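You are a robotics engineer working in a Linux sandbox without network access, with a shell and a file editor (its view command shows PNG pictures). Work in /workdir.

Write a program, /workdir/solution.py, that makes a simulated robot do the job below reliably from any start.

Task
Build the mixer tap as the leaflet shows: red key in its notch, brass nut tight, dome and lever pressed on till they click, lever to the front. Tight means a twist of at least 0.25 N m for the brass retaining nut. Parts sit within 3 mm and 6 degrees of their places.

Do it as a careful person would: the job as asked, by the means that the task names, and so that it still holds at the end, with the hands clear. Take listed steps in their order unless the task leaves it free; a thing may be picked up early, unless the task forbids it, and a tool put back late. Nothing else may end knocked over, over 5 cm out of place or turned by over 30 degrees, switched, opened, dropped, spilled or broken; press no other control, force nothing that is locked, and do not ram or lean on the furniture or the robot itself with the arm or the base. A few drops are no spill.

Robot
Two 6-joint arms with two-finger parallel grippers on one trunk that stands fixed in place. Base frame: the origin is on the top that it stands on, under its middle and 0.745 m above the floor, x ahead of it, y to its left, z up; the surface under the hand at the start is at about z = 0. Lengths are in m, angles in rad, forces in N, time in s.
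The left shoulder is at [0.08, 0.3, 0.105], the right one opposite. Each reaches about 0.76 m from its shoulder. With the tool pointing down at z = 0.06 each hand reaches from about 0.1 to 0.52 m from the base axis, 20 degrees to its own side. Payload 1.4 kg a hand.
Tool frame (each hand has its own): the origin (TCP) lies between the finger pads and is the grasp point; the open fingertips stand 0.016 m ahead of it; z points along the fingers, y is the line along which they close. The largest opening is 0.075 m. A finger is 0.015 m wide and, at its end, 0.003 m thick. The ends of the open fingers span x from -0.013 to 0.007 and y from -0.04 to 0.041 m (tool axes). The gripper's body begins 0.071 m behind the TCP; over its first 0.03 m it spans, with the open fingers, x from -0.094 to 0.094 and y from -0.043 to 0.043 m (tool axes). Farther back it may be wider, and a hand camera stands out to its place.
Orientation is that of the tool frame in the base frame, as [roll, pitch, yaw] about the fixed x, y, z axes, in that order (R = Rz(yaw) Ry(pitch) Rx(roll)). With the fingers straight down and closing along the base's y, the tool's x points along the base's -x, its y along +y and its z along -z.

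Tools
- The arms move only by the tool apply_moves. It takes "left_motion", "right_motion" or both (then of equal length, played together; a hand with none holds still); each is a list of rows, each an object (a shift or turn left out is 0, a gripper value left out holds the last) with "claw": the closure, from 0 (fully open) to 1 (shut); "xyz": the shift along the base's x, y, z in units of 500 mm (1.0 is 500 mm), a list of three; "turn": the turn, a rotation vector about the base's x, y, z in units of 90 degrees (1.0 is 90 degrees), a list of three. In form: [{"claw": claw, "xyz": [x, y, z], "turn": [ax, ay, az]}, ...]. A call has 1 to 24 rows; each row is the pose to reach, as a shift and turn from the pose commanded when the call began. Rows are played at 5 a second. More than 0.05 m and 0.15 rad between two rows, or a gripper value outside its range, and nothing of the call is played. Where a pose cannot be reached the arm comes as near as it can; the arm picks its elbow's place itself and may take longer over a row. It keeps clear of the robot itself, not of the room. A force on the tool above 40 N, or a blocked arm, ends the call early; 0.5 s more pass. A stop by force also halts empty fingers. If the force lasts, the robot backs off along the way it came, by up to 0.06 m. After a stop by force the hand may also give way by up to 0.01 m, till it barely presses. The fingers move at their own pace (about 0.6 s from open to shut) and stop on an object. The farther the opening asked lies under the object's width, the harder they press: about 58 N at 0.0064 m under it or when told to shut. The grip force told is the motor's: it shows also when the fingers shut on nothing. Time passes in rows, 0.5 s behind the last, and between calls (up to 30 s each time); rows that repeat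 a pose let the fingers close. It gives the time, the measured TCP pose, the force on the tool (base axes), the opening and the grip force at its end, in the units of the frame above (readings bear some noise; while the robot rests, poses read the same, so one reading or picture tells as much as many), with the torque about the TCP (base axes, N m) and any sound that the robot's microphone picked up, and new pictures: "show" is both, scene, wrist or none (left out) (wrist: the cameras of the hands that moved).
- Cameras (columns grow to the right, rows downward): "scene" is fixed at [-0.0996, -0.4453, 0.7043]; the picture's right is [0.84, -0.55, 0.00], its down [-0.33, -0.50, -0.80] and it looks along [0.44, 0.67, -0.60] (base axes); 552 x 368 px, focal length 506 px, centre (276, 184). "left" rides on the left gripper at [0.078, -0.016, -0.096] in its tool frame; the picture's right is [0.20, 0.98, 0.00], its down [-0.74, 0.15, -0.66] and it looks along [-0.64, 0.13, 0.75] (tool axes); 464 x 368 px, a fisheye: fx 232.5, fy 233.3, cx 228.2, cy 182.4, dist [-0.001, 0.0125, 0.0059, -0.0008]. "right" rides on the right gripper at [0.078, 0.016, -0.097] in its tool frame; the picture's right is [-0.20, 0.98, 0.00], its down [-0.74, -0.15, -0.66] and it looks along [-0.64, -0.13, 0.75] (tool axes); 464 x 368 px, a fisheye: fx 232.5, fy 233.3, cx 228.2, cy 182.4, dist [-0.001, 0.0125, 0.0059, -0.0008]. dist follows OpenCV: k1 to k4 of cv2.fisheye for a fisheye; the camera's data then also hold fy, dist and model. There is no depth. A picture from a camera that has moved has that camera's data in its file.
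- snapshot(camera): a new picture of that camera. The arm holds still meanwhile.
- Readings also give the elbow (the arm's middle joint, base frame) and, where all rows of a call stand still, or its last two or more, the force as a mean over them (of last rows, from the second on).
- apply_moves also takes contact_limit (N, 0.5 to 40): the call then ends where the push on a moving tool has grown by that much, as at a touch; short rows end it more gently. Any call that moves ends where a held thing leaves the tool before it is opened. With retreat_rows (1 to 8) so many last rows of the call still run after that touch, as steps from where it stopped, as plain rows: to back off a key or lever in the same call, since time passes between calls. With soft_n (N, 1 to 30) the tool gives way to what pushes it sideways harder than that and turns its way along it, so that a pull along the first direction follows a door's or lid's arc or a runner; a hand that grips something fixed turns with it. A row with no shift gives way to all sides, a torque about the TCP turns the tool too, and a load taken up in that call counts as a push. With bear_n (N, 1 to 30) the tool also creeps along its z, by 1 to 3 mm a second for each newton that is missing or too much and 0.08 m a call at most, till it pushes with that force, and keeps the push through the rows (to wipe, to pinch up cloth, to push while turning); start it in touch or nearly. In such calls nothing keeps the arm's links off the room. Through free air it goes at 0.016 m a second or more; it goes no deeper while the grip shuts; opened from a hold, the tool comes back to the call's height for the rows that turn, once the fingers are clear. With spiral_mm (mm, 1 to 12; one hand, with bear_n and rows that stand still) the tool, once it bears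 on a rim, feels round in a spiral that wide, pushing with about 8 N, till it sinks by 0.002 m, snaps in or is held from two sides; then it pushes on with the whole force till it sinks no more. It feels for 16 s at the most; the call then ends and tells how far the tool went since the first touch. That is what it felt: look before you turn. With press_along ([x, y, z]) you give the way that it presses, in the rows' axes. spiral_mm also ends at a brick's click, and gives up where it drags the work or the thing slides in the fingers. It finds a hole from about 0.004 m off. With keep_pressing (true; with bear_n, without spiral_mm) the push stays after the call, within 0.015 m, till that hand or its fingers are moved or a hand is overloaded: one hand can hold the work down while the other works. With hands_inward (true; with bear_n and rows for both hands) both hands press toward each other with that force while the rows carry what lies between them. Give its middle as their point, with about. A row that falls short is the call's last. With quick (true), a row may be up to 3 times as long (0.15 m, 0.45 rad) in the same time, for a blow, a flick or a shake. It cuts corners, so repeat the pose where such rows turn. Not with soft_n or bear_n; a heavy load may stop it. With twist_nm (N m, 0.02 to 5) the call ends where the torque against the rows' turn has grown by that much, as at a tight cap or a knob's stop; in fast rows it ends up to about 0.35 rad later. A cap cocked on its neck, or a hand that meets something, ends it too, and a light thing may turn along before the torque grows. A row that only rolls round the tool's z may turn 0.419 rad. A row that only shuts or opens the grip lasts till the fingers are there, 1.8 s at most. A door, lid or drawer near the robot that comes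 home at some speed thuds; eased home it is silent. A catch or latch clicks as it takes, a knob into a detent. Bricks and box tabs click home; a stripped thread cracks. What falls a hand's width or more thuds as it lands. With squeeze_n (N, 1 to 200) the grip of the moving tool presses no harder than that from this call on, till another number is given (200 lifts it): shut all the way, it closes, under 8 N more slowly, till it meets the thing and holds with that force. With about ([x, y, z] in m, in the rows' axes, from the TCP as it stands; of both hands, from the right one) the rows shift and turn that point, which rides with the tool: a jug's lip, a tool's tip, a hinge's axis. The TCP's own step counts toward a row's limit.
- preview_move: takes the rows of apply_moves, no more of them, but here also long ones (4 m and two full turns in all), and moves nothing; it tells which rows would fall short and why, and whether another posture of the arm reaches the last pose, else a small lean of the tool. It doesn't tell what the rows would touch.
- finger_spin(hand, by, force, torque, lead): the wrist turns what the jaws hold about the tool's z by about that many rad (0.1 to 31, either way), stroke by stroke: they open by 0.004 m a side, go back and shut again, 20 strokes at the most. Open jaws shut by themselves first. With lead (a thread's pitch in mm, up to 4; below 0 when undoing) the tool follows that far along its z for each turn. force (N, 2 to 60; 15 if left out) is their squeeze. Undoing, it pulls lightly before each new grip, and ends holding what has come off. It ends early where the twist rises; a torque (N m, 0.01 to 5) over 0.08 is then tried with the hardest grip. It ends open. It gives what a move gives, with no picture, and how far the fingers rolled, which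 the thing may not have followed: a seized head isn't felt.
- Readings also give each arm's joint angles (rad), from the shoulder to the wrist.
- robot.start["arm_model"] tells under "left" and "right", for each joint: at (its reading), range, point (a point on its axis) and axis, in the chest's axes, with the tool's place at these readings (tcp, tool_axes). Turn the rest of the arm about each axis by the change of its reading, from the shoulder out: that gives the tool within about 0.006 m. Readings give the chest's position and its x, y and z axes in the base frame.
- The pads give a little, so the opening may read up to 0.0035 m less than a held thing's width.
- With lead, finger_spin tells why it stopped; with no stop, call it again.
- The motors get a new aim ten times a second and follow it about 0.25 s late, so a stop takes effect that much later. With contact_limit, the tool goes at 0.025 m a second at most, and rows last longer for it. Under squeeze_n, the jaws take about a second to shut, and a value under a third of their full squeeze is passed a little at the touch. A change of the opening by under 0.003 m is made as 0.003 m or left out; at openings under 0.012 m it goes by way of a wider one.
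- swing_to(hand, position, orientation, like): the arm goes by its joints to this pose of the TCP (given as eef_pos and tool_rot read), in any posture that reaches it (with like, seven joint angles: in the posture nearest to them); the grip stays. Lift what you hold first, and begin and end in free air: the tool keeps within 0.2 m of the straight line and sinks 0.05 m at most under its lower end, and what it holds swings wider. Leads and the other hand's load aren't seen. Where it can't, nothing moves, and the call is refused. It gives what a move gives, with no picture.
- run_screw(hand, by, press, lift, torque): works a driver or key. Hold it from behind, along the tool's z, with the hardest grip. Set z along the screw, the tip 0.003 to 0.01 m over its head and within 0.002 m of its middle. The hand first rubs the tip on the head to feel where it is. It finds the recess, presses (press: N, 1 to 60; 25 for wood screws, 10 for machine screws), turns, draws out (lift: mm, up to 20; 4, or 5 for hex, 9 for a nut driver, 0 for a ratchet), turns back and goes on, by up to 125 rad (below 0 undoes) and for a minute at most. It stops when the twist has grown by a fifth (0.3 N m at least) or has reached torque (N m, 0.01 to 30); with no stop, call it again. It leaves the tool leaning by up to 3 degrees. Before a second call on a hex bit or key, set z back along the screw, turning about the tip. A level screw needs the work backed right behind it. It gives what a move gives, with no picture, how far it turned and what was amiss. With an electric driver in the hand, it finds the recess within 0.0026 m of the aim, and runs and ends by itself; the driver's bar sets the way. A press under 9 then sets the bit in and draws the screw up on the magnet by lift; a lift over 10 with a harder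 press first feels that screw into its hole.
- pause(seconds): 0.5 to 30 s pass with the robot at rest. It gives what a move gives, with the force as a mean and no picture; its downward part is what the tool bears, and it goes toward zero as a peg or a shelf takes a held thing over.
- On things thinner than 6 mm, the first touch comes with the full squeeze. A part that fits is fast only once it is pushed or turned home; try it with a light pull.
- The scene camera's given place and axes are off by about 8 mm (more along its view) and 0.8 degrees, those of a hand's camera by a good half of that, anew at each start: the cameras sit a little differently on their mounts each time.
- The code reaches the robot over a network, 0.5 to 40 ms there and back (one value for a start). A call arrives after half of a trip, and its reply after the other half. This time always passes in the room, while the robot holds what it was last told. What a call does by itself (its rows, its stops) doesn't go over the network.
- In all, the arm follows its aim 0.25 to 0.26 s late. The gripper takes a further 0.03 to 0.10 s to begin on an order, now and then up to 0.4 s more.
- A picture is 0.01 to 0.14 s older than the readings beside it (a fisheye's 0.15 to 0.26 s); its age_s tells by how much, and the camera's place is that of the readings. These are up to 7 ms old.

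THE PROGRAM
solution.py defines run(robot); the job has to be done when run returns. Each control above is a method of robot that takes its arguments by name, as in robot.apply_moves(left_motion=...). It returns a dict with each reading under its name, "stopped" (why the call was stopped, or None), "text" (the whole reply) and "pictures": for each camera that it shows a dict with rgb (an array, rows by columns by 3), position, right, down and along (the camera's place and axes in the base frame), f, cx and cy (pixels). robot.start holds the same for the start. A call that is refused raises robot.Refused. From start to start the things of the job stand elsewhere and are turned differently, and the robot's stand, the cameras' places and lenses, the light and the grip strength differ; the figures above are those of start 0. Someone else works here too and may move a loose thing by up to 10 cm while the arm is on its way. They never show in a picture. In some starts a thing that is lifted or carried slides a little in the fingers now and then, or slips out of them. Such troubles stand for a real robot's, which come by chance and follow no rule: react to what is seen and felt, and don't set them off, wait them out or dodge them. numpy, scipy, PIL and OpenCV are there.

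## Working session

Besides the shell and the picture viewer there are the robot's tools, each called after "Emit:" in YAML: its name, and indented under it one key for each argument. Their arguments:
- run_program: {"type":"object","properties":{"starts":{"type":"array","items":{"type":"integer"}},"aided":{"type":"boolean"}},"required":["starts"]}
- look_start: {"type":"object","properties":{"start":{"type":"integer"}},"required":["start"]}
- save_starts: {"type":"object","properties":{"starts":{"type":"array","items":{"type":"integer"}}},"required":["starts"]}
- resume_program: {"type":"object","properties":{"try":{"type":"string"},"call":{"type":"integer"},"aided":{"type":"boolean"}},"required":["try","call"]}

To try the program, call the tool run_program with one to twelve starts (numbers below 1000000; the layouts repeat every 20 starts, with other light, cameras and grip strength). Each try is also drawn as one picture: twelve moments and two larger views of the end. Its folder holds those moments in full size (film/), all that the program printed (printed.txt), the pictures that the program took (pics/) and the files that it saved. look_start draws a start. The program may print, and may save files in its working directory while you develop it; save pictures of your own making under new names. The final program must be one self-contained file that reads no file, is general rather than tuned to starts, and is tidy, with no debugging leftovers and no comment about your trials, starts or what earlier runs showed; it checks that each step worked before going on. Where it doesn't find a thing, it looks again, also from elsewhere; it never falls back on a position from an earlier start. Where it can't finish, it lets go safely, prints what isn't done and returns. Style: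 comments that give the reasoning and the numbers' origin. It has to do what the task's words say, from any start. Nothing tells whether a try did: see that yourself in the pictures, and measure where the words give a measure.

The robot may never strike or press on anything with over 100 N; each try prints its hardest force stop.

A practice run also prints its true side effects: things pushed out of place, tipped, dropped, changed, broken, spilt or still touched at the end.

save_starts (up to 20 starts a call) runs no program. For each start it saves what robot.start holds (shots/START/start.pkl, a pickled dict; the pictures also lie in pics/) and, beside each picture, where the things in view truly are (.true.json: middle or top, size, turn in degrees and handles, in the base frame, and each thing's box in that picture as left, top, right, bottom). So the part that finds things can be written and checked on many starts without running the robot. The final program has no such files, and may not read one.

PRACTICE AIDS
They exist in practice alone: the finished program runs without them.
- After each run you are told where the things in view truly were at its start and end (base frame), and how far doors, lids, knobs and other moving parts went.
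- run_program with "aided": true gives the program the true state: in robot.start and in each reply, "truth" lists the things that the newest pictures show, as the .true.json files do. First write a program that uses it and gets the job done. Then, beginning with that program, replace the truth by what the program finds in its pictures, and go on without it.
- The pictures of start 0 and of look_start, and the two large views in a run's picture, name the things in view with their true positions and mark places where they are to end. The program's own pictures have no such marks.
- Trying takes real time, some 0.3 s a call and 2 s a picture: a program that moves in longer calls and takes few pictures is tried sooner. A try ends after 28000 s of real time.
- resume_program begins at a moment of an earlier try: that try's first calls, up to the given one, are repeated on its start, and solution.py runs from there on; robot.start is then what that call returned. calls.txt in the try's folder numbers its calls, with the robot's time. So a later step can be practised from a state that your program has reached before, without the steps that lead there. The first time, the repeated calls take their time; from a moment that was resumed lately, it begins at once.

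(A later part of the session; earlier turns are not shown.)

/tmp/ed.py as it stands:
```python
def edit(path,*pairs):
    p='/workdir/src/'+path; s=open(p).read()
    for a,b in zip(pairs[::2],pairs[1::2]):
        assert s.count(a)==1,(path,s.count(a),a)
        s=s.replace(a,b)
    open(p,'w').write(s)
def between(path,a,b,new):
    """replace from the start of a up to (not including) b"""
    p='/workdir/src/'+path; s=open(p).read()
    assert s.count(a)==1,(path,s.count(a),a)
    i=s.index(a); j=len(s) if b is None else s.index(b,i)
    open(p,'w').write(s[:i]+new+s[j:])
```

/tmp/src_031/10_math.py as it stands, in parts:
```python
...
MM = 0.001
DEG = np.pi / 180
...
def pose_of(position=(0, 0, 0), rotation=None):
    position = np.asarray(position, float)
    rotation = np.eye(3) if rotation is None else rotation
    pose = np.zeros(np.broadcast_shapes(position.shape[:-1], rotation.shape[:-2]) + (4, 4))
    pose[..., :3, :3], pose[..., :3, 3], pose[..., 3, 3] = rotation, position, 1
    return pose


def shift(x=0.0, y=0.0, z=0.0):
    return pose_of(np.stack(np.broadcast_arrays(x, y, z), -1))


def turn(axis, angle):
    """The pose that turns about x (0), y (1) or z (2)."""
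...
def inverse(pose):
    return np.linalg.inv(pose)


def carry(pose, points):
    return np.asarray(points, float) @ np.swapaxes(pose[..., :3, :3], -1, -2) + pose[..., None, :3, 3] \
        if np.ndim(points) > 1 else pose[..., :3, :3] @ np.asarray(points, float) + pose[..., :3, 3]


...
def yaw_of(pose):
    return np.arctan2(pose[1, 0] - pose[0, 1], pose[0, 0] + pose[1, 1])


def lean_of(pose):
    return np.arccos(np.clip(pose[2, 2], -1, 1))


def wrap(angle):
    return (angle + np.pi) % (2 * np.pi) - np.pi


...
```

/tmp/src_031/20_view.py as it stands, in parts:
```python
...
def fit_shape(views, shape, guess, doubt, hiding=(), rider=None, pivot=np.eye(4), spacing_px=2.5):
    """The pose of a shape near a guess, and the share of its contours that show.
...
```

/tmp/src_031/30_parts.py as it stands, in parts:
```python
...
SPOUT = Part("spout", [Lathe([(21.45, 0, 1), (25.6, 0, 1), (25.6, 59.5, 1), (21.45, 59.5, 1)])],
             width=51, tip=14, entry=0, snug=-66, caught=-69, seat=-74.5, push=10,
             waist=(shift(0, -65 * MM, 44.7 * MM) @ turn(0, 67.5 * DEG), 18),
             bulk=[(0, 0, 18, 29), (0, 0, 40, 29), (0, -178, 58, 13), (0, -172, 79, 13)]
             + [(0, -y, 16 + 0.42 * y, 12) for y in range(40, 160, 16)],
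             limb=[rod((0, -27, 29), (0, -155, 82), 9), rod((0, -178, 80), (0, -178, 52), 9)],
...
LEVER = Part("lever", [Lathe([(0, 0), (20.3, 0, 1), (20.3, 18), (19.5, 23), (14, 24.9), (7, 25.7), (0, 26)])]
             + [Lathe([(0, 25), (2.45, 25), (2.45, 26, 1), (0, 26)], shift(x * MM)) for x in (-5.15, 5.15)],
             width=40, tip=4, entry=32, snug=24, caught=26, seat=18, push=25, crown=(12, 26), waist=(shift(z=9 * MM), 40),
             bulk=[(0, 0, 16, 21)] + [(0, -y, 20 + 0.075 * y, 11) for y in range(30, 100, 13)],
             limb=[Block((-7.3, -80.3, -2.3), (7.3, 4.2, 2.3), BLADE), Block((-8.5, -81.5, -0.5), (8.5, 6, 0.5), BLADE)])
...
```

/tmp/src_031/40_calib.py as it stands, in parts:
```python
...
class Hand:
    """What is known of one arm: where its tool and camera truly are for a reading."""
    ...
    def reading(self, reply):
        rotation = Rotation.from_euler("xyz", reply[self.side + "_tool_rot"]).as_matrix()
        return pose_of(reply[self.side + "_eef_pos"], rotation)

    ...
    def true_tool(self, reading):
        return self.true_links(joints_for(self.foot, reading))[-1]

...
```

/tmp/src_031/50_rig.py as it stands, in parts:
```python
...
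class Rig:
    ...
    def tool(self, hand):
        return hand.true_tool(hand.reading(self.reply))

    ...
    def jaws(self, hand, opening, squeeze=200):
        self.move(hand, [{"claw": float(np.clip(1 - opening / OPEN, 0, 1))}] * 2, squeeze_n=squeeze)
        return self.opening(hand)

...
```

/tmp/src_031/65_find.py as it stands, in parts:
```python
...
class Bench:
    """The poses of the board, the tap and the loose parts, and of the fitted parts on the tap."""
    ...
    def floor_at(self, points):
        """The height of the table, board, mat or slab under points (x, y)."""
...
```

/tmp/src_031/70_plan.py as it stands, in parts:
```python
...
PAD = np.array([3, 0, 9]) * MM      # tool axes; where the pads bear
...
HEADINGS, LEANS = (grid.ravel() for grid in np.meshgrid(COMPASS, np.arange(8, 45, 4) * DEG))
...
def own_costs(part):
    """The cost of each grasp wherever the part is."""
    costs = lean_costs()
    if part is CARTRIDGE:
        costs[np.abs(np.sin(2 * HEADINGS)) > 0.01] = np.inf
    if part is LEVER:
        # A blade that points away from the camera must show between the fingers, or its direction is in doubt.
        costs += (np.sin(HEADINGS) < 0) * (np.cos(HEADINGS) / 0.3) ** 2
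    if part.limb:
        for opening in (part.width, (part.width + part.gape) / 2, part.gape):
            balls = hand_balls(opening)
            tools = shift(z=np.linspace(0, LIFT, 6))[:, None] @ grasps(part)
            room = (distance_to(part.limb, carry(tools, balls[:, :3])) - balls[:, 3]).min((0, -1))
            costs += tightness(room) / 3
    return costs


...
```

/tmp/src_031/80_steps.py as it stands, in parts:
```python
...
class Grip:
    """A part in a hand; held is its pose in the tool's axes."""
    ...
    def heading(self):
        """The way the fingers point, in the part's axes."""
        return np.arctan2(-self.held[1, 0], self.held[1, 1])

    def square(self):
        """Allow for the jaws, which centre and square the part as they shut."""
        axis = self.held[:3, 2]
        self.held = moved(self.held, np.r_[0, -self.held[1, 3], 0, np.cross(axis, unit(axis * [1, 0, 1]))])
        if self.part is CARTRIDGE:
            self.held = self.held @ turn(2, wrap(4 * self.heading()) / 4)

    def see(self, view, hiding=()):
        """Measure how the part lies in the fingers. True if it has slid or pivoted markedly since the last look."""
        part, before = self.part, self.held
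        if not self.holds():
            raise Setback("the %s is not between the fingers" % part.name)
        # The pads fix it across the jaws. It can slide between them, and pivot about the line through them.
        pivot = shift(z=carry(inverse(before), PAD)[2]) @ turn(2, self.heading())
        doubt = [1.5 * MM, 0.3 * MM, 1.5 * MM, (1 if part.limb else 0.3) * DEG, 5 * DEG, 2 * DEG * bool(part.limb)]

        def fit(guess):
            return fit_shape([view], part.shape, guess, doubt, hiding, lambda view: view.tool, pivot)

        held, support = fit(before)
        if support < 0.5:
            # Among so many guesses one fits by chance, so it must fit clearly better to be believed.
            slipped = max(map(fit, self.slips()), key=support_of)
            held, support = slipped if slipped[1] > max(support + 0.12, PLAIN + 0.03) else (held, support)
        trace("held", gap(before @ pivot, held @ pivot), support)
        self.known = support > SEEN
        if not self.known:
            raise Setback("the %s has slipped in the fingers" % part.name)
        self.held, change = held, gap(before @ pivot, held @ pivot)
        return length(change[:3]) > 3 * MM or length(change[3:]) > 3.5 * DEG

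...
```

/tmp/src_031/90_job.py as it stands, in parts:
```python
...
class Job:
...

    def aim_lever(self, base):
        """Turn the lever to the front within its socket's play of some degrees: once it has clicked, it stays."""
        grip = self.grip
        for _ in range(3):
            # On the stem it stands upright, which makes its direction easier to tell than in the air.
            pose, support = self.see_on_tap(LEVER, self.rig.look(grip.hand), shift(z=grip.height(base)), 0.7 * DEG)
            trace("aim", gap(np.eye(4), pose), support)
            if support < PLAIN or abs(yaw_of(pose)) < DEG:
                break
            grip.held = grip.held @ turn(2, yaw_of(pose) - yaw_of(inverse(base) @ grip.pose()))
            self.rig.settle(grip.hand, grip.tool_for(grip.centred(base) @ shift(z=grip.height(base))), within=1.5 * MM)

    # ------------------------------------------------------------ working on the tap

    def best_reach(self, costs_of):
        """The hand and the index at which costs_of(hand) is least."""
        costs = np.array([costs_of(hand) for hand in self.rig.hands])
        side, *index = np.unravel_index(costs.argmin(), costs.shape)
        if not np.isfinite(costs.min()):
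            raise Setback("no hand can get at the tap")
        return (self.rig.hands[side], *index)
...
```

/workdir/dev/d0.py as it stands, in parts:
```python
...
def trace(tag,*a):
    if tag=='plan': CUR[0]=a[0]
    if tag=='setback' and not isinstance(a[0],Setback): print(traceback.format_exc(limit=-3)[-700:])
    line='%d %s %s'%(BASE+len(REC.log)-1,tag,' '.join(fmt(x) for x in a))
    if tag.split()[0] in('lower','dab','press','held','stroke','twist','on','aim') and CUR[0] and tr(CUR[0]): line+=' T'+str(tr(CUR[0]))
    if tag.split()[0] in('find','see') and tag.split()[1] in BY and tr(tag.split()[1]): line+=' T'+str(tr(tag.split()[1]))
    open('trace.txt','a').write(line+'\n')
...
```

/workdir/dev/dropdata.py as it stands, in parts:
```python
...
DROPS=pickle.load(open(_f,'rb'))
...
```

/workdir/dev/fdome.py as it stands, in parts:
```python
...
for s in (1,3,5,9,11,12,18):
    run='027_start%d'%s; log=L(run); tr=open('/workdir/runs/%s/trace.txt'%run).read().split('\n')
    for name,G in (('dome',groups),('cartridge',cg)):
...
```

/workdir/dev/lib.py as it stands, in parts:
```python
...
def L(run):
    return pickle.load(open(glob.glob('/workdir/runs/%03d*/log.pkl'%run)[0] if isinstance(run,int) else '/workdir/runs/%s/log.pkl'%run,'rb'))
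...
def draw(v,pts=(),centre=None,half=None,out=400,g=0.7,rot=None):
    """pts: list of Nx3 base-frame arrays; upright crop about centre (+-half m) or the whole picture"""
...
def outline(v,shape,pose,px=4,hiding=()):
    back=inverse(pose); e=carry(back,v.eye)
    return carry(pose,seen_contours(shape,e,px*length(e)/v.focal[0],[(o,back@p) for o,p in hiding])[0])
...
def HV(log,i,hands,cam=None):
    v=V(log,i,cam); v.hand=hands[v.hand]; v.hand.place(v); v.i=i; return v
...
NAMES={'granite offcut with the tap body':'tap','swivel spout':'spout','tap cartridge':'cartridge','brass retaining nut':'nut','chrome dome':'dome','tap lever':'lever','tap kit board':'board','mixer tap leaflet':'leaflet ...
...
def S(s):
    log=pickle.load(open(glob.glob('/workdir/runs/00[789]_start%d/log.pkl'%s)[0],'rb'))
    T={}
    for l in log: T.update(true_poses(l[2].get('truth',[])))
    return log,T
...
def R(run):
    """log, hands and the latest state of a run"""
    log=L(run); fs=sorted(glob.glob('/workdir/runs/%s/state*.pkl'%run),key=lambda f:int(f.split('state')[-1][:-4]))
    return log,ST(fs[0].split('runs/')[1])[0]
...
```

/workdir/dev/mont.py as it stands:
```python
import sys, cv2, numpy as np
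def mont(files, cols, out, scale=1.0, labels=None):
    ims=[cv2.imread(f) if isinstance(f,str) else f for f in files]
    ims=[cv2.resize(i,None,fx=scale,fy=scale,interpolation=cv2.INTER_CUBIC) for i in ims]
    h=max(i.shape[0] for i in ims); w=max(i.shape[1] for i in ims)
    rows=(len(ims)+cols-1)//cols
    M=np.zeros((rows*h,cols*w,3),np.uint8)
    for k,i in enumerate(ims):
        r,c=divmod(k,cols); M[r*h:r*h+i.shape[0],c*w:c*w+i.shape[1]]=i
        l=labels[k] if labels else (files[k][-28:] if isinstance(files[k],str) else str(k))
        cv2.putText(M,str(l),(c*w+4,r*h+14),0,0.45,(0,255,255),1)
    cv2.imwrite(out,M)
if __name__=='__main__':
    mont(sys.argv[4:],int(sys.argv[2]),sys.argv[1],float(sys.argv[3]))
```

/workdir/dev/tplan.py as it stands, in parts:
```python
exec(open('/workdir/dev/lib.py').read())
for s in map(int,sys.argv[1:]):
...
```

```bash
cd /workdir; cat dev/lib.py; cat dev/dropdata.py; cat dev/drops.py; cat dev/ed.py
```

```text
import glob,pickle,json,sys,time
sys.path.insert(0,'/workdir/dev')
from mont import mont
for _f in sorted(glob.glob('/workdir/src/*.py')): exec(compile(open(_f).read(),_f,'exec'))
np.set_printoptions(precision=4,suppress=True,linewidth=170)
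def L(run):
    return pickle.load(open(glob.glob('/workdir/runs/%03d*/log.pkl'%run)[0] if isinstance(run,int) else '/workdir/runs/%s/log.pkl'%run,'rb'))
def state(log,i):
    while 'left_eef_pos' not in log[i][2]: i-=1
    return log[i][2]
def read_pose(r,h): return pose_of(r[h+'_eef_pos'],Rotation.from_euler('xyz',r[h+'_tool_rot']).as_matrix())
def V(log,i,cam=None):
    d=log[i][2]['pictures']; cam=cam or list(d)[0]; v=View(d[cam])
    if cam!='scene':
        s=state(log,i); v.hand=cam; v.reading=read_pose(s,cam); v.tool=v.reading; v.opening=s[cam+'_gripper_width']; v.mount=inverse(v.reading)@v.pose
    return v
def gam(im,g=0.7): return (255*(im/255.)**g).astype(np.uint8)
def draw(v,pts=(),centre=None,half=None,out=400,g=0.7,rot=None):
    """pts: list of Nx3 base-frame arrays; upright crop about centre (+-half m) or the whole picture"""
    cols=[(0,255,0),(0,0,255),(255,128,0),(0,255,255),(255,0,255)]
    if centre is None:
        s=out/368; im=cv2.resize(gam(v.rgb[...,::-1],g),None,fx=s,fy=s,interpolation=cv2.INTER_CUBIC); f=lambda P:(v.project(P)+.5)*s-.5
    else:
        T=np.array(centre,float); a=unit(T-v.eye); r=unit(np.cross(a,UP)); d=np.cross(a,r); res=2*half/out; D=length(T-v.eye)
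        x,y=np.meshgrid((np.arange(out)-out/2)*res,(np.arange(out)-out/2)*res)
        im=gam(sample(v.rgb,v.project(T+x[...,None]*r+y[...,None]*d),cv2.INTER_CUBIC)[...,::-1],g).copy()
        f=lambda P:np.c_[(P-v.eye)@r,(P-v.eye)@d]/((P-v.eye)@a)[:,None]*D/res+out/2
    for k,P in enumerate(pts):
        if len(P):
            for u in f(np.asarray(P)):
                if np.abs(u).max()<5000: cv2.circle(im,(int(u[0]*16),int(u[1]*16)),12,cols[k%5],-1,cv2.LINE_AA,4)
    if centre is None and v.hand and rot is not False: im=cv2.rotate(im,cv2.ROTATE_180)
    return im
def outline(v,shape,pose,px=4,hiding=()):
    back=inverse(pose); e=carry(back,v.eye)
    return carry(pose,seen_contours(shape,e,px*length(e)/v.focal[0],[(o,back@p) for o,p in hiding])[0])
def start(s): return [('start',{},pickle.load(open('/workdir/shots/%d/start.pkl'%s,'rb')))]
def HV(log,i,hands,cam=None):
    v=V(log,i,cam); v.hand=hands[v.hand]; v.hand.place(v); v.i=i; return v
def calib(log,idx,st=None):
    hands={h:Hand(h,st or log[0][2]) for h in('left','right')}
    views=[HV(log,i,hands,h) for i in idx for h in (log[i][2].get('pictures') or {}) if h!='scene']
    q=[hd.find_mount([v for v in views if v.hand is hd][:6]) for hd in hands.values()]
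    return hands,views,q,calibrate(list(hands.values()),views)
NAMES={'granite offcut with the tap body':'tap','swivel spout':'spout','tap cartridge':'cartridge','brass retaining nut':'nut','chrome dome':'dome','tap lever':'lever','tap kit board':'board','mixer tap leaflet':'leaflet'}
def true_poses(things):
    o={}
    for t in things:
        n=NAMES.get(t['name']); c=np.array(t['centre']); Y=turn(2,t['yaw']*DEG)
        if n=='tap': o[n]=shift(c[0],c[1],t['foot_top_z'][1])@Y@shift(y=0.0453)
        elif n=='spout': o[n]=shift(*c)@Y@turn(0,t['tilt']*DEG)@shift(0,0.081,-0.0455)
        elif n=='board': o[n]=shift(c[0],c[1],0.009)@Y@turn(2,np.pi/2)
        elif n=='leaflet': o[n]=shift(c[0],c[1],0)@Y
        elif n: o[n]=shift(*c)@Y@shift(0,{'lever':.0405,'cartridge':.0015}.get(n,0),-{'lever':.0158,'cartridge':.0337,'nut':.007,'dome':.0142}[n])
    return o
def S(s):
    log=pickle.load(open(glob.glob('/workdir/runs/00[789]_start%d/log.pkl'%s)[0],'rb'))
    T={}
    for l in log: T.update(true_poses(l[2].get('truth',[])))
    return log,T
def SC(s,fresh=False):
    """calibrated survey of start s (cached poses)"""
    import os
    log,T=S(s); idx=[i for i,l in enumerate(log) if l[2].get('pictures')]; f='/workdir/dev/cache/s%d.pkl'%s
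    if fresh or not os.path.exists(f):
        hands,views,q,n=calib(log,idx); os.makedirs('/workdir/dev/cache',exist_ok=True)
        pickle.dump(({k:h.__dict__ for k,h in hands.items()},[v.pose for v in views],q,n),open(f,'wb'))
    hd,poses,q,n=pickle.load(open(f,'rb'))
    hands={k:Hand(k,log[0][2]) for k in hd}
    for k in hd: hands[k].__dict__.update(hd[k])
    views=[HV(log,i,hands,h) for i in idx for h in log[i][2]['pictures'] if h!='scene']
    for v,p in zip(views,poses): v.pose=p; v.tool=p@inverse(v.hand.mount)
    return hands,views,T,(q,n)
def ST(f):
    d=pickle.load(open('/workdir/runs/'+f,'rb')); hands={}
    for hd in d['hands']:
        h=Hand.__new__(Hand); h.__dict__.update(hd); hands[h.side]=h
    return hands,d
def mm(g): return (np.asarray(g)*np.repeat([1000,57.3],3)[:len(g)]).round(1)
def pics(log): return [i for i,l in enumerate(log) if l[2].get('pictures')]

BY={p.name:p for p in PARTS}
def bench_of(T):
    b=Bench(); b.board=T['board']; b.tap=T['tap']; b.loose={P:T[P.name] for P in PARTS}; return b
def HB(s):
    log,T=S(s); hd=pickle.load(open('/workdir/dev/cache/s%d.pkl'%s,'rb'))[0]
    hands=[Hand(k,log[0][2]) for k in('left','right')]
    for h in hands: h.__dict__.update(hd[h.side])
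    return hands,bench_of(T)
def R(run):
    """log, hands and the latest state of a run"""
    log=L(run); fs=sorted(glob.glob('/workdir/runs/%s/state*.pkl'%run),key=lambda f:int(f.split('state')[-1][:-4]))
    return log,ST(fs[0].split('runs/')[1])[0]
def TT(log,i):
    T={}
    for l in log[:i+1]: T.update(true_poses(l[2].get('truth',[])))
    return T
def RS(run):
    """calibrated first survey of a full run (cached)"""
    import os
    log=L(run); idx=pics(log)[:13]; f='/workdir/dev/cache/%s.pkl'%run
    if not os.path.exists(f):
        hands={h:Hand(h,log[0][2]) for h in('left','right')}
        views=[HV(log,i,hands,h) for i in idx for h in log[i][2]['pictures'] if h!='scene']
        q=[hd.find_mount([v for v in views if v.hand is hd]) for hd in hands.values()]; n=calibrate(list(hands.values()),views)
        pickle.dump(({k:h.__dict__ for k,h in hands.items()},[v.pose for v in views],q,n),open(f,'wb'))
    hd,poses,q,n=pickle.load(open(f,'rb'))
    hands={k:Hand(k,log[0][2]) for k in hd}
    for k in hd: hands[k].__dict__.update(hd[k])
    views=[HV(log,i,hands,h) for i in idx for h in log[i][2]['pictures'] if h!='scene']
    for v,p in zip(views,poses): v.pose=p; v.tool=p@inverse(v.hand.mount)
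    return hands,views,TT(log,idx[-1]),(q,n)
def SS_(s): return SC(int(s)) if str(s).isdigit() else RS(s)
import os
def drop_cases():
    out=[]
    for run in sorted(glob.glob('/workdir/runs/029_start*'),key=lambda r:int(r.split('start')[-1])):
        run=run.split('/')[-1]; log=L(run); prev=None
        for f in sorted(glob.glob('/workdir/runs/%s/state*.pkl'%run),key=lambda f:int(f.split('state')[-1][:-4])):
            n=int(f.split('state')[-1][:-4]); d=pickle.load(open(f,'rb'))
            if d['tag'] not in('survey','dropped'): continue
            idx=[]
            for i in pics(log):
                if 0<i<=n:
                    side=list(log[i][2]['pictures'])[0]; q=joints_for(np.array(d['hands'][side=='right']['foot']),read_pose(log[i][2],side))
                    if np.abs(SURVEY*(MIRROR if side=='right' else 1)-q).max(1).min()<0.12 and (prev is None or i>prev[0]): idx.append(i)
            idx=idx[-12:] if prev else idx[:12]
            name='%s_%d'%(run,n); T={}
            for i in idx: T.update({NAMES.get(t['name']):t for t in log[i][2]['truth']})
            small=[{k:v for k,v in log[i][2].items() if k!='text'} for i in idx]
            pickle.dump((d,small,T),open('/workdir/dev/cache/drop_%s.pkl'%name,'wb'))
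            if prev: out.append((name,prev[1],d['more'][0]))
            prev=(n,name)
    return out
_f='/workdir/dev/cache/drops.pkl'
if not os.path.exists(_f): pickle.dump(drop_cases(),open(_f,'wb'))
DROPS=pickle.load(open(_f,'rb'))
def survey_of(name):
    d,small,T=pickle.load(open('/workdir/dev/cache/drop_%s.pkl'%name,'rb')); hands={}
    for hd in d['hands']:
        h=Hand.__new__(Hand); h.__dict__.update(hd); hands[h.side]=h
    log=[('',{},r) for r in small]
    b=Bench(); b.board=d['board']; b.tap=d['tap']; b.loose={BY[k]:v for k,v in d['loose'].items()}; b.fitted={BY[k]:v for k,v in d['fitted'].items()}; b.lost=set()
    return hands,b,[HV(log,i,hands) for i in range(len(log))],T
def arm_drop(job,rng):
    rig=job.rig; real=rig.move
    def move(hand,rows,**o):
        if job.grip is None or len(rows)<4 or 'claw' in rows[0]: return real(hand,rows,**o)
        rig.move=real
        k=int(rng.integers(1,len(rows))); rows=[dict(r) for r in rows[:k+4]]
        rows[k]['claw']=float(1-(job.grip.part.width+0.007)/OPEN)
        real(hand,rows,**o); trace('DROP',job.grip.part.name,k,len(rows))
        raise Setback('dropped')
    rig.move=move
    return lambda:setattr(rig,'move',real)
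def dev(robot):
    job=Job(robot); rig,bench=job.rig,job.bench
    job.begin(); mark('survey',job)
    rng=np.random.default_rng(int(abs(bench.tap[0,3])*1e6))
    for part in (CARTRIDGE,LEVER,DOME,NUT,SPOUT):
        disarm=lambda:None
        try:
            move=plan(rig.hands,bench,part,100)
            trace("plan", part.name, move.hand.side)
            job.take(part,move.hand,move.grasp); grip=job.grip
            disarm=arm_drop(job,rng)
            costs, yaws = fitting_costs(grip.hand, bench, part, turn(2, COMPASS) @ inverse(grip.held))
            if np.isfinite(costs[0]): job.go_to(grip.hand,grip.tool_for(bench.tap@turn(2,yaws[0])@shift(z=part.entry+HOVER)))
            else: job.set_down()
        except Setback as e: print(part.name,e)
        disarm(); job.grip=None
        try:
            job.draw_back(); survey(rig,rig.hands,bench.things()+UNKNOWN); mark('dropped',job,part); print(part.name,tr(part.name))
        except Setback as e: print('survey',e)
def edit(path,*pairs):
    p='/workdir/src/'+path; s=open(p).read()
    for a,b in zip(pairs[::2],pairs[1::2]):
        assert s.count(a)==1,(path,s.count(a),a)
        s=s.replace(a,b)
    open(p,'w').write(s)
def between(path,a,b,new):
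    """replace from the start of a up to (not including) b"""
    p='/workdir/src/'+path; s=open(p).read()
    assert s.count(a)==1,(path,s.count(a),a)
    i=s.index(a); j=len(s) if b is None else s.index(b,i)
    open(p,'w').write(s[:i]+new+s[j:])
```

```bash
cd /workdir; cat dev/mont.py; cat > dev/taim.py <<'E'
exec(open('/workdir/dev/lib.py').read())
ims=[]
for s in (25,26,28,21,22,23,24,29,30,31):
    run='031_start%d'%s; log,hands=R(run)
    tl=[l.split() for l in open('/workdir/runs/%s/trace.txt'%run) if ' aim ' in l]
    i=int(tl[-1][0]); v=HV(log,i,hands)
    fs=sorted(glob.glob('/workdir/runs/%s/state*.pkl'%run),key=lambda f:int(f.split('state')[-1][:-4]))
    d=[pickle.load(open(f,'rb')) for f in fs]; d=[x for x in d if x['tag']=='in'][-1]
    held=d['grip'][2]; print(s,i,len(tl),'heading',np.degrees(np.arctan2(-held[1,0],held[1,1])).round(),' '.join(tl[-1][1:]))
    im=draw(v,[outline(v,LEVER.shape,v.tool@held)],out=420); cv2.putText(im,str(s),(5,20),0,0.7,(0,255,255),2); ims.append(im)
    del log
cv2.imwrite('/workdir/viz/a.png',np.vstack([np.hstack(ims[k:k+3]) for k in (0,3,6)]))
E
OMP_NUM_THREADS=1 python3 dev/taim.py
```

```text
import sys, cv2, numpy as np
def mont(files, cols, out, scale=1.0, labels=None):
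    ims=[cv2.imread(f) if isinstance(f,str) else f for f in files]
    ims=[cv2.resize(i,None,fx=scale,fy=scale,interpolation=cv2.INTER_CUBIC) for i in ims]
    h=max(i.shape[0] for i in ims); w=max(i.shape[1] for i in ims)
    rows=(len(ims)+cols-1)//cols
    M=np.zeros((rows*h,cols*w,3),np.uint8)
    for k,i in enumerate(ims):
        r,c=divmod(k,cols); M[r*h:r*h+i.shape[0],c*w:c*w+i.shape[1]]=i
        l=labels[k] if labels else (files[k][-28:] if isinstance(files[k],str) else str(k))
        cv2.putText(M,str(l),(c*w+4,r*h+14),0,0.45,(0,255,255),1)
    cv2.imwrite(out,M)
if __name__=='__main__':
    mont(sys.argv[4:],int(sys.argv[2]),sys.argv[1],float(sys.argv[3]))
25 515 1 heading -76.0 aim [0.3 0.1 19.4 0.1 0.1 0.3] 0.59 T([0.322, 0.045, 0.179], -5.0, 1, 0.162)
26 634 1 heading 58.0 aim [0.1 -0.2 20.5 -0 0.3 0.2] 0.46 T([0.344, 0.114, 0.181], -47.0, 2, 0.163)
28 500 1 heading 49.0 aim [0.3 0.4 23.7 0 1 0] 0.41 T([0.377, 0.168, 0.185], -20.0, 3, 0.167)
21 422 1 heading -91.0 aim [-0.4 0.1 23 0.3 0.2 0.1] 0.54 T([0.28, 0.115, 0.182], 145.0, 2, 0.164)
22 433 1 heading -81.0 aim [0.4 -0.3 22.8 0.1 0.2 0.1] 0.65 T([0.278, 0.088, 0.18], 3.0, 2, 0.162)
23 429 1 heading 74.0 aim [0.1 -0 21.8 -0.1 0.1 -0.1] 0.53 T([0.325, 0.133, 0.181], -123.0, 1, 0.164)
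24 583 1 heading -90.0 aim [0 -0.2 21 0.1 -0.4 0.2] 0.55 T([0.277, -0.169, 0.182], 128.0, 1, 0.165)
29 477 1 heading -105.0 aim [0.1 0.1 22.6 -0.5 0.3 -0.1] 0.60 T([0.272, 0.182, 0.185], 107.0, 4, 0.165)
30 409 1 heading -98.0 aim [-0.2 -0.1 24 0.1 -0.1 0.1] 0.76 T([0.334, -0.021, 0.183], 166.0, 1, 0.166)
31 422 1 heading 74.0 aim [0.5 0.2 23.6 -0.1 0.3 0.2] 0.58 T([0.363, 0.171, 0.184], -91.0, 1, 0.168)
```

View /workdir/viz/a.png

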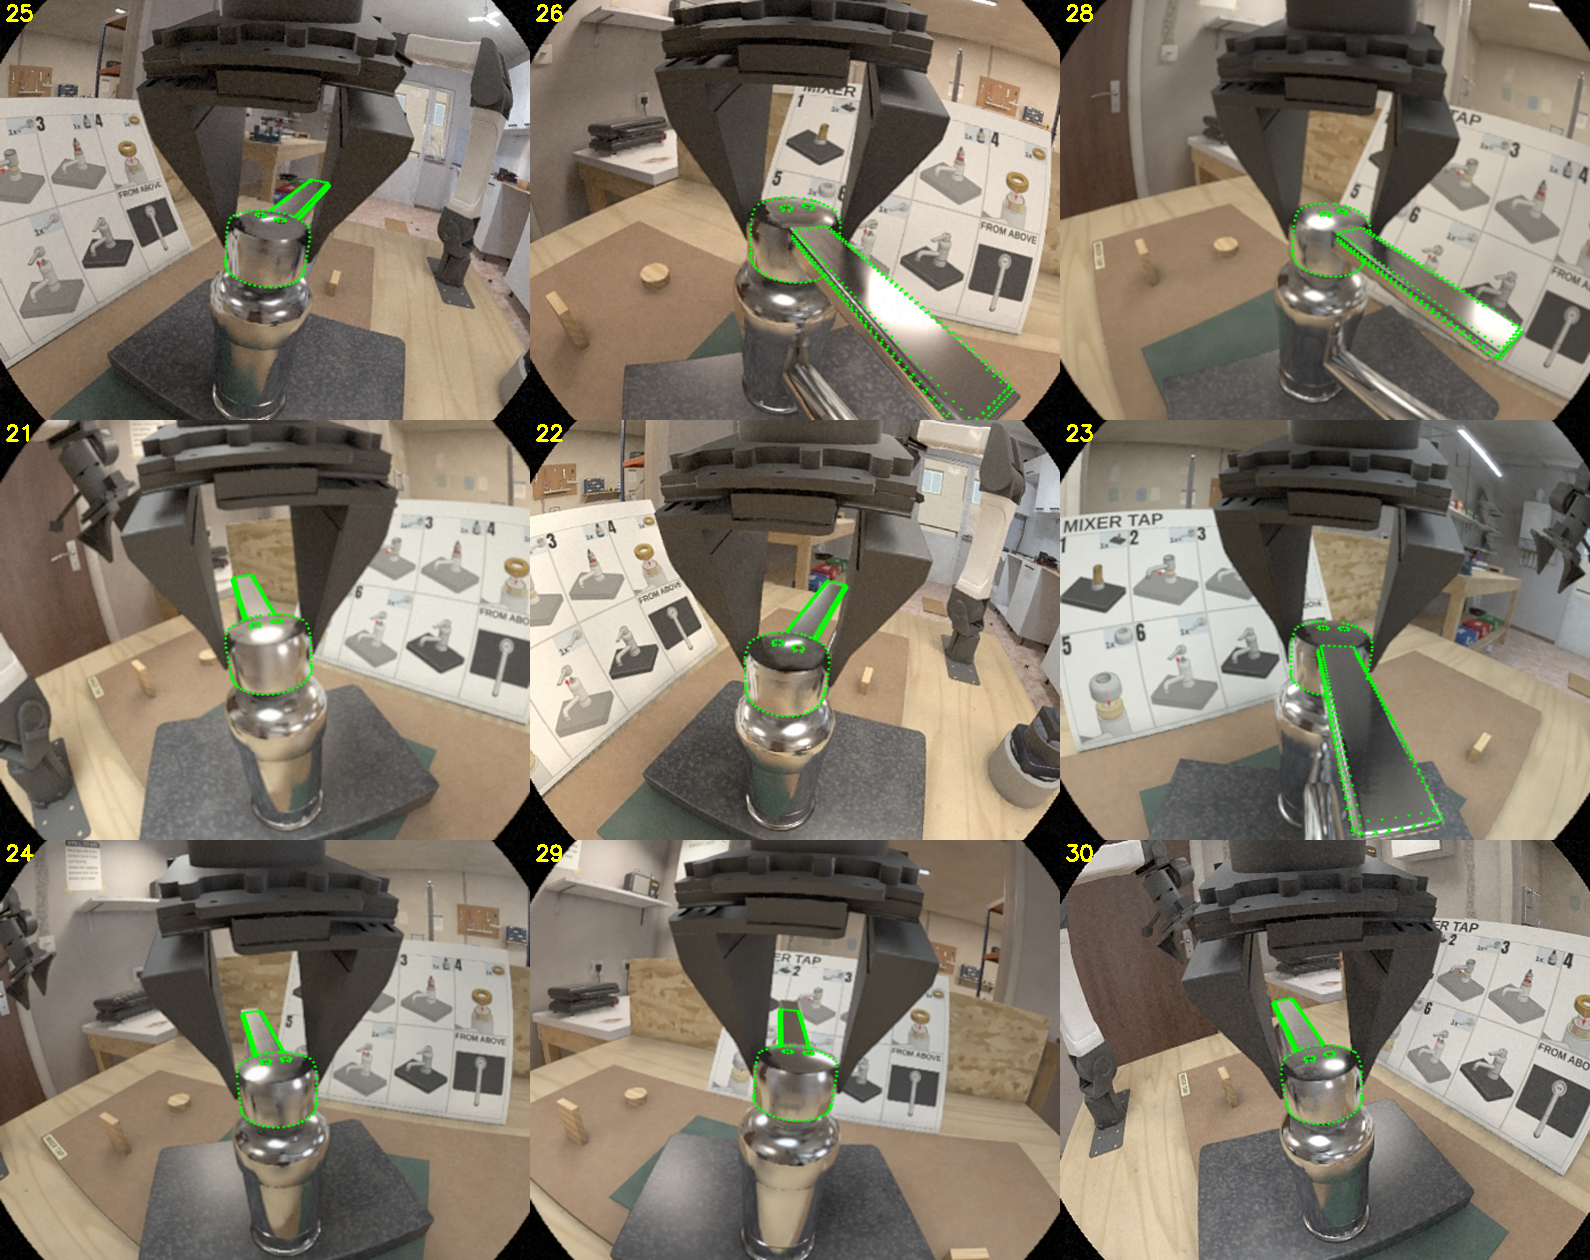

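```bash
cd /workdir; cat > dev/taim2.py <<'E'
exec(open('/workdir/dev/lib.py').read())
import os
f='/workdir/dev/cache/levercases.pkl'
if not os.path.exists(f):
    C=[]
    for run in sorted(glob.glob('/workdir/runs/03[1-9]_start*')+glob.glob('/workdir/runs/027_start*')):
        run=run.split('/')[-1]
        tl=[l.split() for l in open('/workdir/runs/%s/trace.txt'%run)]
        see=[int(l[0]) for l in tl if l[1:3]==['see','lever']]
        if not see or not any(l[1:4]==['on','tap','lever'] for l in tl): continue
        log=L(run)
        fs=sorted(glob.glob('/workdir/runs/%s/state*.pkl'%run),key=lambda f:int(f.split('state')[-1][:-4]))
        D=[(int(f.split('state')[-1][:-4]),pickle.load(open(f,'rb'))) for f in fs]
        ins=[x for x in D if x[1]['tag']=='in'][-1]; tk=[x for x in D if x[1]['tag']=='taken' and x[0]<ins[0]][-1]
        see=[i for i in see if i<tk[0]][-3:]
        looks=[int(l[0]) for l in tl if l[1] in('held','aim') and int(l[0])>see[-1]]
        shut=[i for i in range(see[-1],looks[0]) if any('claw' in r for k in('left_motion','right_motion') for r in log[i][1].get(k,[]))][0]
        T=lambda i,n:[t for l in log[:i+1] for t in l[2].get('truth',[]) if NAMES.get(t['name'])==n][-1]
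        C.append(dict(run=run,tk=tk[1],ins=ins[1],see=[log[i] for i in see],looks=[log[i] for i in looks],pre=log[shut-1][2],
            truth=[(T(i,'lever')['yaw']-T(i,'tap')['yaw'],T(i,'lever')['tilt']) for i in looks]))
    pickle.dump(C,open(f,'wb'))
C=pickle.load(open(f,'rb'))
for c in C:
    hands={}
    for hd in c['tk']['hands']:
        h=Hand.__new__(Hand); h.__dict__.update(hd); hands[h.side]=h
    side=c['tk']['grip'][0]; hand=hands[side]
    tool=hand.true_tool(hand.reading(c['pre'])); p=tool@c['tk']['grip'][2]; p=pose_of(p[:3,3])@turn(2,yaw_of(p))
    sv=[HV(c['see'],i,hands) for i in range(3)]
    for vs,d in ((sv[:2],2*MM),(sv[1:],1.5*MM)): p,s=fit_shape(vs,LEVER.shape,p,[d,d,.7*d,0,0,2.5*DEG])
    g=Grip(None,hand,LEVER,inverse(tool)@p); g.square(); h0=g.held
    views=[HV(c['looks'],i,hands) for i in range(len(c['looks']))]; tap=c['ins']['tap']
    out=[]
    for roll,spin in ((1,2),(0.3,0.3),(1,0.3),(0.5,0)):
        g.held=h0; S=[]
        for v in views:
            pivot = shift(z=carry(inverse(g.held), PAD)[2]) @ turn(2, g.heading())
            g.held,s=fit_shape([v],LEVER.shape,g.held,[1.5*MM,.3*MM,1.5*MM,roll*DEG,5*DEG,spin*DEG],(),lambda v:v.tool,pivot); S.append(s)
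        q=inverse(tap)@v.tool@g.held
        out.append('%5.1f t%.1f s%.2f'%(np.degrees(wrap(yaw_of(q)-c['truth'][-1][0]*DEG)),np.degrees(lean_of(q)),np.mean(S)))
    print('%-12s head %4.0f tilt %d |'%(c['run'],np.degrees(g.heading()),c['truth'][-1][1]),' | '.join(out),flush=True)
E
OMP_NUM_THREADS=1 python3 dev/taim2.py
```

```text
027_start1   head  -91 tilt 1 |  -1.3 t2.1 s0.60 |  -1.4 t2.2 s0.56 |  -1.4 t2.4 s0.58 |  -2.3 t4.1 s0.55
027_start11  head   75 tilt 3 |  -0.1 t1.6 s0.57 |  -0.3 t2.4 s0.57 |  -0.1 t1.7 s0.57 |  -0.1 t1.1 s0.56
027_start12  head  -83 tilt 1 |  -1.0 t0.1 s0.61 |  -0.7 t0.4 s0.60 |  -0.5 t1.2 s0.60 |   0.9 t3.0 s0.54
027_start18  head  -67 tilt 3 |   3.9 t2.2 s0.58 |   2.8 t2.9 s0.58 |   2.8 t2.9 s0.58 |   2.7 t2.8 s0.58
027_start3   head   82 tilt 0 |  -0.0 t1.4 s0.54 |  -0.5 t0.9 s0.54 |  -0.0 t1.6 s0.54 |   0.4 t0.8 s0.48
027_start5   head  -67 tilt 1 |   0.2 t1.9 s0.54 |   1.6 t0.6 s0.53 |   1.6 t1.8 s0.53 |   1.7 t0.9 s0.52
027_start9   head -113 tilt 1 |  -1.0 t0.3 s0.64 |  -0.9 t0.5 s0.59 |  -0.9 t0.3 s0.60 |  -1.0 t0.6 s0.59
031_start21  head  -90 tilt 2 |   0.1 t0.7 s0.54 |   0.0 t0.8 s0.53 |  -0.1 t1.1 s0.54 |  -1.0 t3.9 s0.51
031_start22  head  -82 tilt 2 |  -0.4 t1.2 s0.63 |  -0.1 t1.3 s0.62 |  -0.1 t1.6 s0.62 |   0.6 t2.6 s0.60
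031_start23  head   75 tilt 1 |  -0.1 t0.2 s0.52 |  -0.2 t0.2 s0.52 |  -0.2 t0.1 s0.52 |  -1.0 t1.5 s0.46
031_start24  head  -90 tilt 1 |  -0.2 t2.2 s0.54 |  -0.6 t2.4 s0.52 |  -0.5 t2.1 s0.52 |  -0.1 t2.4 s0.51
031_start25  head  -75 tilt 1 |   3.0 t1.1 s0.60 |   1.8 t0.4 s0.58 |   1.8 t0.3 s0.59 |   1.7 t0.5 s0.58
031_start26  head   60 tilt 2 |   2.7 t1.4 s0.45 |  -0.1 t1.9 s0.46 |   0.1 t1.1 s0.44 |   0.1 t1.7 s0.46
031_start28  head   52 tilt 3 |   0.7 t4.1 s0.40 |   0.8 t2.1 s0.36 |   0.9 t4.0 s0.40 |   0.8 t3.4 s0.36
031_start29  head -105 tilt 4 |  -0.6 t1.8 s0.55 |  -0.5 t2.1 s0.56 |  -0.4 t2.2 s0.55 |  -0.0 t2.9 s0.54
031_start30  head  -98 tilt 1 |   0.2 t0.1 s0.74 |   0.2 t0.1 s0.73 |   0.2 t0.1 s0.73 |  -0.6 t1.7 s0.70
031_start31  head   75 tilt 1 |   0.0 t1.1 s0.60 |   0.0 t0.9 s0.59 |  -0.0 t1.2 s0.58 |  -1.2 t3.2 s0.57
```

```bash
cd /workdir; cat > dev/taim3.py <<'E'
exec(open('/workdir/dev/lib.py').read())
C=pickle.load(open('/workdir/dev/cache/levercases.pkl','rb'))
ims=[]
for c in C:
    hands={}
    for hd in c['tk']['hands']:
        h=Hand.__new__(Hand); h.__dict__.update(hd); hands[h.side]=h
    side=c['tk']['grip'][0]; hand=hands[side]
    tool=hand.true_tool(hand.reading(c['pre'])); p=tool@c['tk']['grip'][2]; p=pose_of(p[:3,3])@turn(2,yaw_of(p))
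    sv=[HV(c['see'],i,hands) for i in range(3)]
    for vs,d in ((sv[:2],2*MM),(sv[1:],1.5*MM)): p,s=fit_shape(vs,LEVER.shape,p,[d,d,.7*d,0,0,2.5*DEG])
    Y=lambda l,n:([t['yaw'] for t in l[2]['truth'] if NAMES.get(t['name'])==n]+[np.nan])[0]
    g=Grip(None,hand,LEVER,inverse(tool)@p); off=g.held[1,3]; g.square(); h0=g.held
    views=[HV(c['looks'],i,hands) for i in range(len(c['looks']))]; tap=c['ins']['tap']
    e=lambda P,l,n='lever':'%5.1f'%np.degrees(wrap(yaw_of(P)-Y(l,n)*DEG))
    print('%-12s %s head %4.0f off %4.1f| pick'%(c['run'],side[0],np.degrees(g.heading()),off/MM),e(p,c['see'][-1]),'s%.2f | looks'%s,*[e(v.tool@h0,l) for v,l in zip(views,c['looks'])],'| tap',e(tap,c['looks'][-1],'tap'),flush=True)
    if c['run'] in('027_start18','027_start5','031_start25'):
        ims+= [draw(sv[2],[outline(sv[2],LEVER.shape,p)],centre=carry(p,(0,-.04,.02)),half=.07,out=450),draw(views[0],[outline(views[0],LEVER.shape,views[0].tool@h0)],centre=carry(views[0].tool@h0,(0,-.04,.02)),half=.07,out=450),draw(views[-1],[outline(views[-1],LEVER.shape,views[-1].tool@h0)],centre=carry(views[-1].tool@h0,(0,-.04,.02)),half=.07,out=450)]
mont(ims,3,'/workdir/viz/a.png')
E
OMP_NUM_THREADS=1 python3 dev/taim3.py
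```

```text
027_start1   r head  -91 off -0.2| pick  -0.5 s0.40 | looks  -1.8  -1.4  -1.7  -2.0 | tap   0.3
027_start11  l head   75 off  0.3| pick  -0.2 s0.46 | looks   0.8  -0.1   0.1   0.3 | tap   0.4
027_start12  l head  -83 off -0.5| pick   0.1 s0.49 | looks   1.0   1.7   0.9   0.9 | tap  -0.0
027_start18  l head  -67 off -0.2| pick   0.5 s0.41 | looks   1.5   1.6   1.7   2.2 | tap  -0.6
027_start3   l head   82 off  0.5| pick  -0.3 s0.49 | looks   0.8   0.3   0.3   0.4 | tap   0.0
027_start5   l head  -67 off -0.5| pick   1.2 s0.53 | looks   2.4   2.3   1.8   1.6 | tap  -0.0
027_start9   l head -113 off  0.4| pick  -1.6 s0.44 | looks  -0.7  -1.6  -0.8  -0.8 | tap   0.1
031_start21  r head  -90 off  0.5| pick   0.2 s0.47 | looks  -0.9  -0.9  -0.7  -0.7  -0.8 | tap   0.3
031_start22  l head  -82 off  0.4| pick   0.5 s0.60 | looks   0.6   0.3   0.8   0.8   0.7 | tap   0.1
031_start23  l head   75 off  0.9| pick   0.3 s0.42 | looks  -0.9  -1.8  -1.9  -1.8  -1.8 | tap  -0.8
031_start24  r head  -90 off -0.0| pick  -0.2 s0.49 | looks  -0.2   0.4  -0.2  -0.1   0.1 | tap   0.2
031_start25  l head  -75 off  0.5| pick   0.3 s0.53 | looks   1.4   1.3   1.8   1.1   1.8 | tap   0.1
031_start26  l head   60 off  0.3| pick   1.3 s0.44 | looks   0.3   1.0   0.1   0.7   0.0 | tap  -0.1
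031_start28  l head   52 off  0.3| pick   0.8 s0.31 | looks   1.0   0.7   0.7   1.2   1.0   1.2 | tap   0.4
031_start29  l head -105 off  0.2| pick  -0.0 s0.50 | looks   0.0  -0.1  -0.3   0.0   0.1 | tap   0.1
031_start30  r head  -98 off -0.3| pick  -0.8 s0.52 | looks  -0.9  -0.8  -0.6  -0.4  -0.2 | tap   0.4
031_start31  l head   75 off  0.2| pick  -1.3 s0.45 | looks  -1.6  -1.6  -1.0  -0.9  -1.2  -0.9 | tap   0.2
```

```bash
cd /workdir; cat > /tmp/e.py <<'E'
exec(open('/workdir/dev/ed.py').read())
edit('80_steps.py','''        # The pads fix it across the jaws. It can slide between them, and pivot about the line through them.
        pivot = shift(z=carry(inverse(before), PAD)[2]) @ turn(2, self.heading())
        doubt = [1.5 * MM, 0.3 * MM, 1.5 * MM, (1 if part.limb else 0.3) * DEG, 5 * DEG, 2 * DEG * bool(part.limb)]
''','''        # The pads fix it across the jaws. It can slide between them, and pivot about the line through them.
        # Only the spout is heavy enough to turn in other ways, and long enough for one view to show that.
        pivot = shift(z=carry(inverse(before), PAD)[2]) @ turn(2, self.heading())
        roll, spin = {SPOUT: (1, 2), LEVER: (0.4, 0.4)}.get(part, (0.3, 0))
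        doubt = [1.5 * MM, 0.3 * MM, 1.5 * MM, roll * DEG, 5 * DEG, spin * DEG]
''')
edit('70_plan.py','''        # A blade that points away from the camera must show between the fingers, or its direction is in doubt.
        costs += (np.sin(HEADINGS) < 0) * (np.cos(HEADINGS) / 0.3) ** 2
''','''        # The blade's direction shows best if it points at the camera, or away from it between the fingers.
        costs += (np.cos(HEADINGS) / np.where(np.sin(HEADINGS) < 0, 0.25, 0.55)) ** 2
''')
edit('90_job.py','''        if part is LEVER:
            self.aim_lever(base)
''','')
between('90_job.py','    def aim_lever(','    # ------------------------------------------------------------ working on the tap','')
E
python3 /tmp/e.py; cat > /tmp/l.py <<'E'
exec(open('/workdir/dev/lib.py').read()); exec(open('/workdir/dev/dropdata.py').read())
for name,prev,pn in sorted(DROPS,key=lambda d:d[2]):
    d,small,T=pickle.load(open('/workdir/dev/cache/drop_%s.pkl'%name,'rb')); t=T.get(pn)
    b=Bench(); b.board=d['board']; b.tap=d['tap']
    if t: print('%-18s %-9s'%(name,pn),t['centre'],'yaw',t['yaw'],'tilt',t['tilt'],'foot/top',t['foot_top_z'],'floor %.3f'%b.floor_at(np.array([t['centre'][:2]]))[0],len(small))
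    else: print(name,pn,'not in view')
print(t)
E
OMP_NUM_THREADS=1 python3 /tmp/l.py
```

```text
029_start0_88      cartridge [0.319, 0.026, 0.035] yaw -40.0 tilt 69 foot/top [0.0, 0.07] floor 0.009 12
029_start2_68      cartridge [0.409, -0.14, 0.043] yaw -98.0 tilt 0 foot/top [0.009, 0.076] floor 0.009 12
029_start4_76      cartridge [0.467, -0.434, 0.028] yaw -115.0 tilt 90 foot/top [0.002, 0.053] floor 0.009 12
029_start7_80      cartridge [0.358, 0.079, 0.075] yaw 10.0 tilt 0 foot/top [0.041, 0.108] floor 0.040 12
029_start10_76     cartridge [0.394, -0.293, 0.025] yaw 88.0 tilt 90 foot/top [0.0, 0.051] floor 0.009 12
029_start13_80     cartridge [0.516, 0.002, 0.025] yaw 52.0 tilt 91 foot/top [-0.001, 0.051] floor 0.000 12
029_start14_89     cartridge [0.495, -0.008, 0.026] yaw 89.0 tilt 90 foot/top [0.0, 0.051] floor 0.009 12
029_start15_78     cartridge [0.536, -0.124, 0.017] yaw 21.0 tilt 94 foot/top [-0.01, 0.043] floor 0.000 12
029_start16_78     cartridge [0.455, 0.125, 0.025] yaw 36.0 tilt 90 foot/top [0.0, 0.051] floor 0.009 12
029_start17_77     cartridge [0.298, -0.275, 0.025] yaw -58.0 tilt 93 foot/top [-0.002, 0.053] floor 0.009 12
029_start0_189     dome      [0.433, 0.053, 0.024] yaw -61.0 tilt 2 foot/top [0.009, 0.04] floor 0.009 12
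029_start2_159     dome      [0.326, 0.061, 0.055] yaw -60.0 tilt 0 foot/top [0.041, 0.07] floor 0.038 12
029_start4_170     dome      [0.304, -0.257, 0.055] yaw -43.0 tilt 0 foot/top [0.041, 0.07] floor 0.038 12
029_start7_172     dome      [0.341, -0.097, 0.023] yaw -95.0 tilt 0 foot/top [0.009, 0.038] floor 0.009 12
029_start10_135    dome      [0.371, -0.163, 0.025] yaw -55.0 tilt 0 foot/top [0.011, 0.04] floor 0.011 12
029_start13_181    dome      [0.259, -0.11, 0.023] yaw -105.0 tilt 180 foot/top [0.009, 0.038] floor 0.009 12
029_start14_186    dome      [0.359, -0.105, 0.023] yaw 60.0 tilt 180 foot/top [0.009, 0.038] floor 0.009 12
029_start15_172    dome      [0.054, -0.052, 0.022] yaw -21.0 tilt 142 foot/top [-0.01, 0.054] floor 0.000 12
029_start16_171    dome      [0.476, 0.01, 0.027] yaw 5.0 tilt 161 foot/top [0.001, 0.052] floor 0.000 12
029_start17_167    dome      [0.486, -0.331, 0.015] yaw 84.0 tilt 178 foot/top [-0.001, 0.03] floor 0.000 12
029_start0_138     lever     [0.358, 0.199, 0.053] yaw 108.0 tilt 177 foot/top [0.034, 0.072] floor 0.039 12
029_start2_113     lever     [0.291, -0.069, 0.025] yaw -63.0 tilt 0 foot/top [0.009, 0.041] floor 0.009 12
029_start4_122     lever     [0.279, -0.429, 0.025] yaw -41.0 tilt 0 foot/top [0.009, 0.04] floor 0.009 12
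029_start7_126     lever     [0.321, -0.052, 0.025] yaw -91.0 tilt 0 foot/top [0.009, 0.041] floor 0.009 12
029_start13_128    lever     [0.282, 0.096, 0.053] yaw 15.0 tilt 177 foot/top [0.034, 0.072] floor 0.040 12
029_start14_138    lever     [0.219, -0.087, 0.015] yaw -46.0 tilt 23 foot/top [-0.023, 0.054] floor 0.009 12
029_start15_126    lever     [0.239, -0.049, 0.035] yaw -103.0 tilt 10 foot/top [0.008, 0.061] floor 0.009 12
029_start16_125    lever     [0.27, 0.038, 0.018] yaw -87.0 tilt 18 foot/top [-0.017, 0.052] floor 0.009 12
029_start17_122    lever     [0.356, -0.369, 0.025] yaw 3.0 tilt 0 foot/top [0.009, 0.04] floor 0.009 12
029_start0_227     nut       [0.404, -0.087, 0.016] yaw -89.0 tilt 0 foot/top [0.009, 0.023] floor 0.009 12
029_start2_216     nut       [0.402, -0.05, 0.016] yaw 100.0 tilt 180 foot/top [0.009, 0.023] floor 0.009 12
029_start4_214     nut       [0.41, -0.407, 0.016] yaw -146.0 tilt 0 foot/top [0.009, 0.023] floor 0.009 12
029_start7_223     nut       [0.444, -0.082, 0.016] yaw 38.0 tilt 0 foot/top [0.009, 0.023] floor 0.009 12
029_start10_183    nut       [0.366, -0.093, 0.05] yaw 23.0 tilt 6 foot/top [0.04, 0.06] floor 0.039 12
029_start13_227    nut       [0.537, 0.077, 0.007] yaw -136.0 tilt 0 foot/top [0.0, 0.014] floor 0.000 12
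029_start14_229    nut       [0.341, 0.079, 0.048] yaw -48.0 tilt 0 foot/top [0.041, 0.055] floor 0.039 12
029_start15_216    nut       [0.413, -0.066, 0.016] yaw -2.0 tilt 0 foot/top [0.009, 0.023] floor 0.009 12
029_start16_222    nut       [0.412, 0.101, 0.016] yaw -175.0 tilt 180 foot/top [0.009, 0.023] floor 0.009 12
029_start17_211    nut       [0.377, -0.216, 0.048] yaw -53.0 tilt 0 foot/top [0.041, 0.055] floor 0.039 12
029_start0_274     spout     [0.364, 0.461, 0.055] yaw -90.0 tilt 0 foot/top [0.009, 0.1] floor 0.009 12
029_start2_262     spout     [0.428, 0.213, 0.036] yaw 47.0 tilt 17 foot/top [-0.038, 0.111] floor 0.009 12
029_start4_262     spout     [0.421, 0.029, 0.029] yaw 86.0 tilt 92 foot/top [-0.007, 0.065] floor 0.009 12
029_start7_271     spout     [0.293, 0.044, 0.057] yaw -38.0 tilt 90 foot/top [0.02, 0.095] floor 0.040 12
029_start10_229    spout     [0.382, 0.239, 0.038] yaw 60.0 tilt 16 foot/top [-0.036, 0.111] floor 0.009 12
029_start13_275    spout     [0.303, 0.238, 0.045] yaw -65.0 tilt 90 foot/top [-0.008, 0.098] floor 0.011 12
029_start14_273    spout     [0.4, 0.168, 0.054] yaw 161.0 tilt 90 foot/top [0.012, 0.096] floor 0.039 12
029_start15_264    spout     [0.294, 0.295, 0.038] yaw -68.0 tilt 16 foot/top [-0.036, 0.111] floor 0.009 12
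029_start16_274    spout     [0.334, 0.417, 0.036] yaw 103.0 tilt 91 foot/top [0.009, 0.062] floor 0.009 12
029_start17_254    spout     [0.439, 0.067, 0.034] yaw 88.0 tilt 19 foot/top [-0.045, 0.113] floor 0.009 12
{'name': 'swivel spout', 'centre': [0.439, 0.067, 0.034], 'size': [0.051, 0.213, 0.091], 'yaw': 88.0, 'tilt': 19, 'foot_top_z': [-0.045, 0.113]}
```

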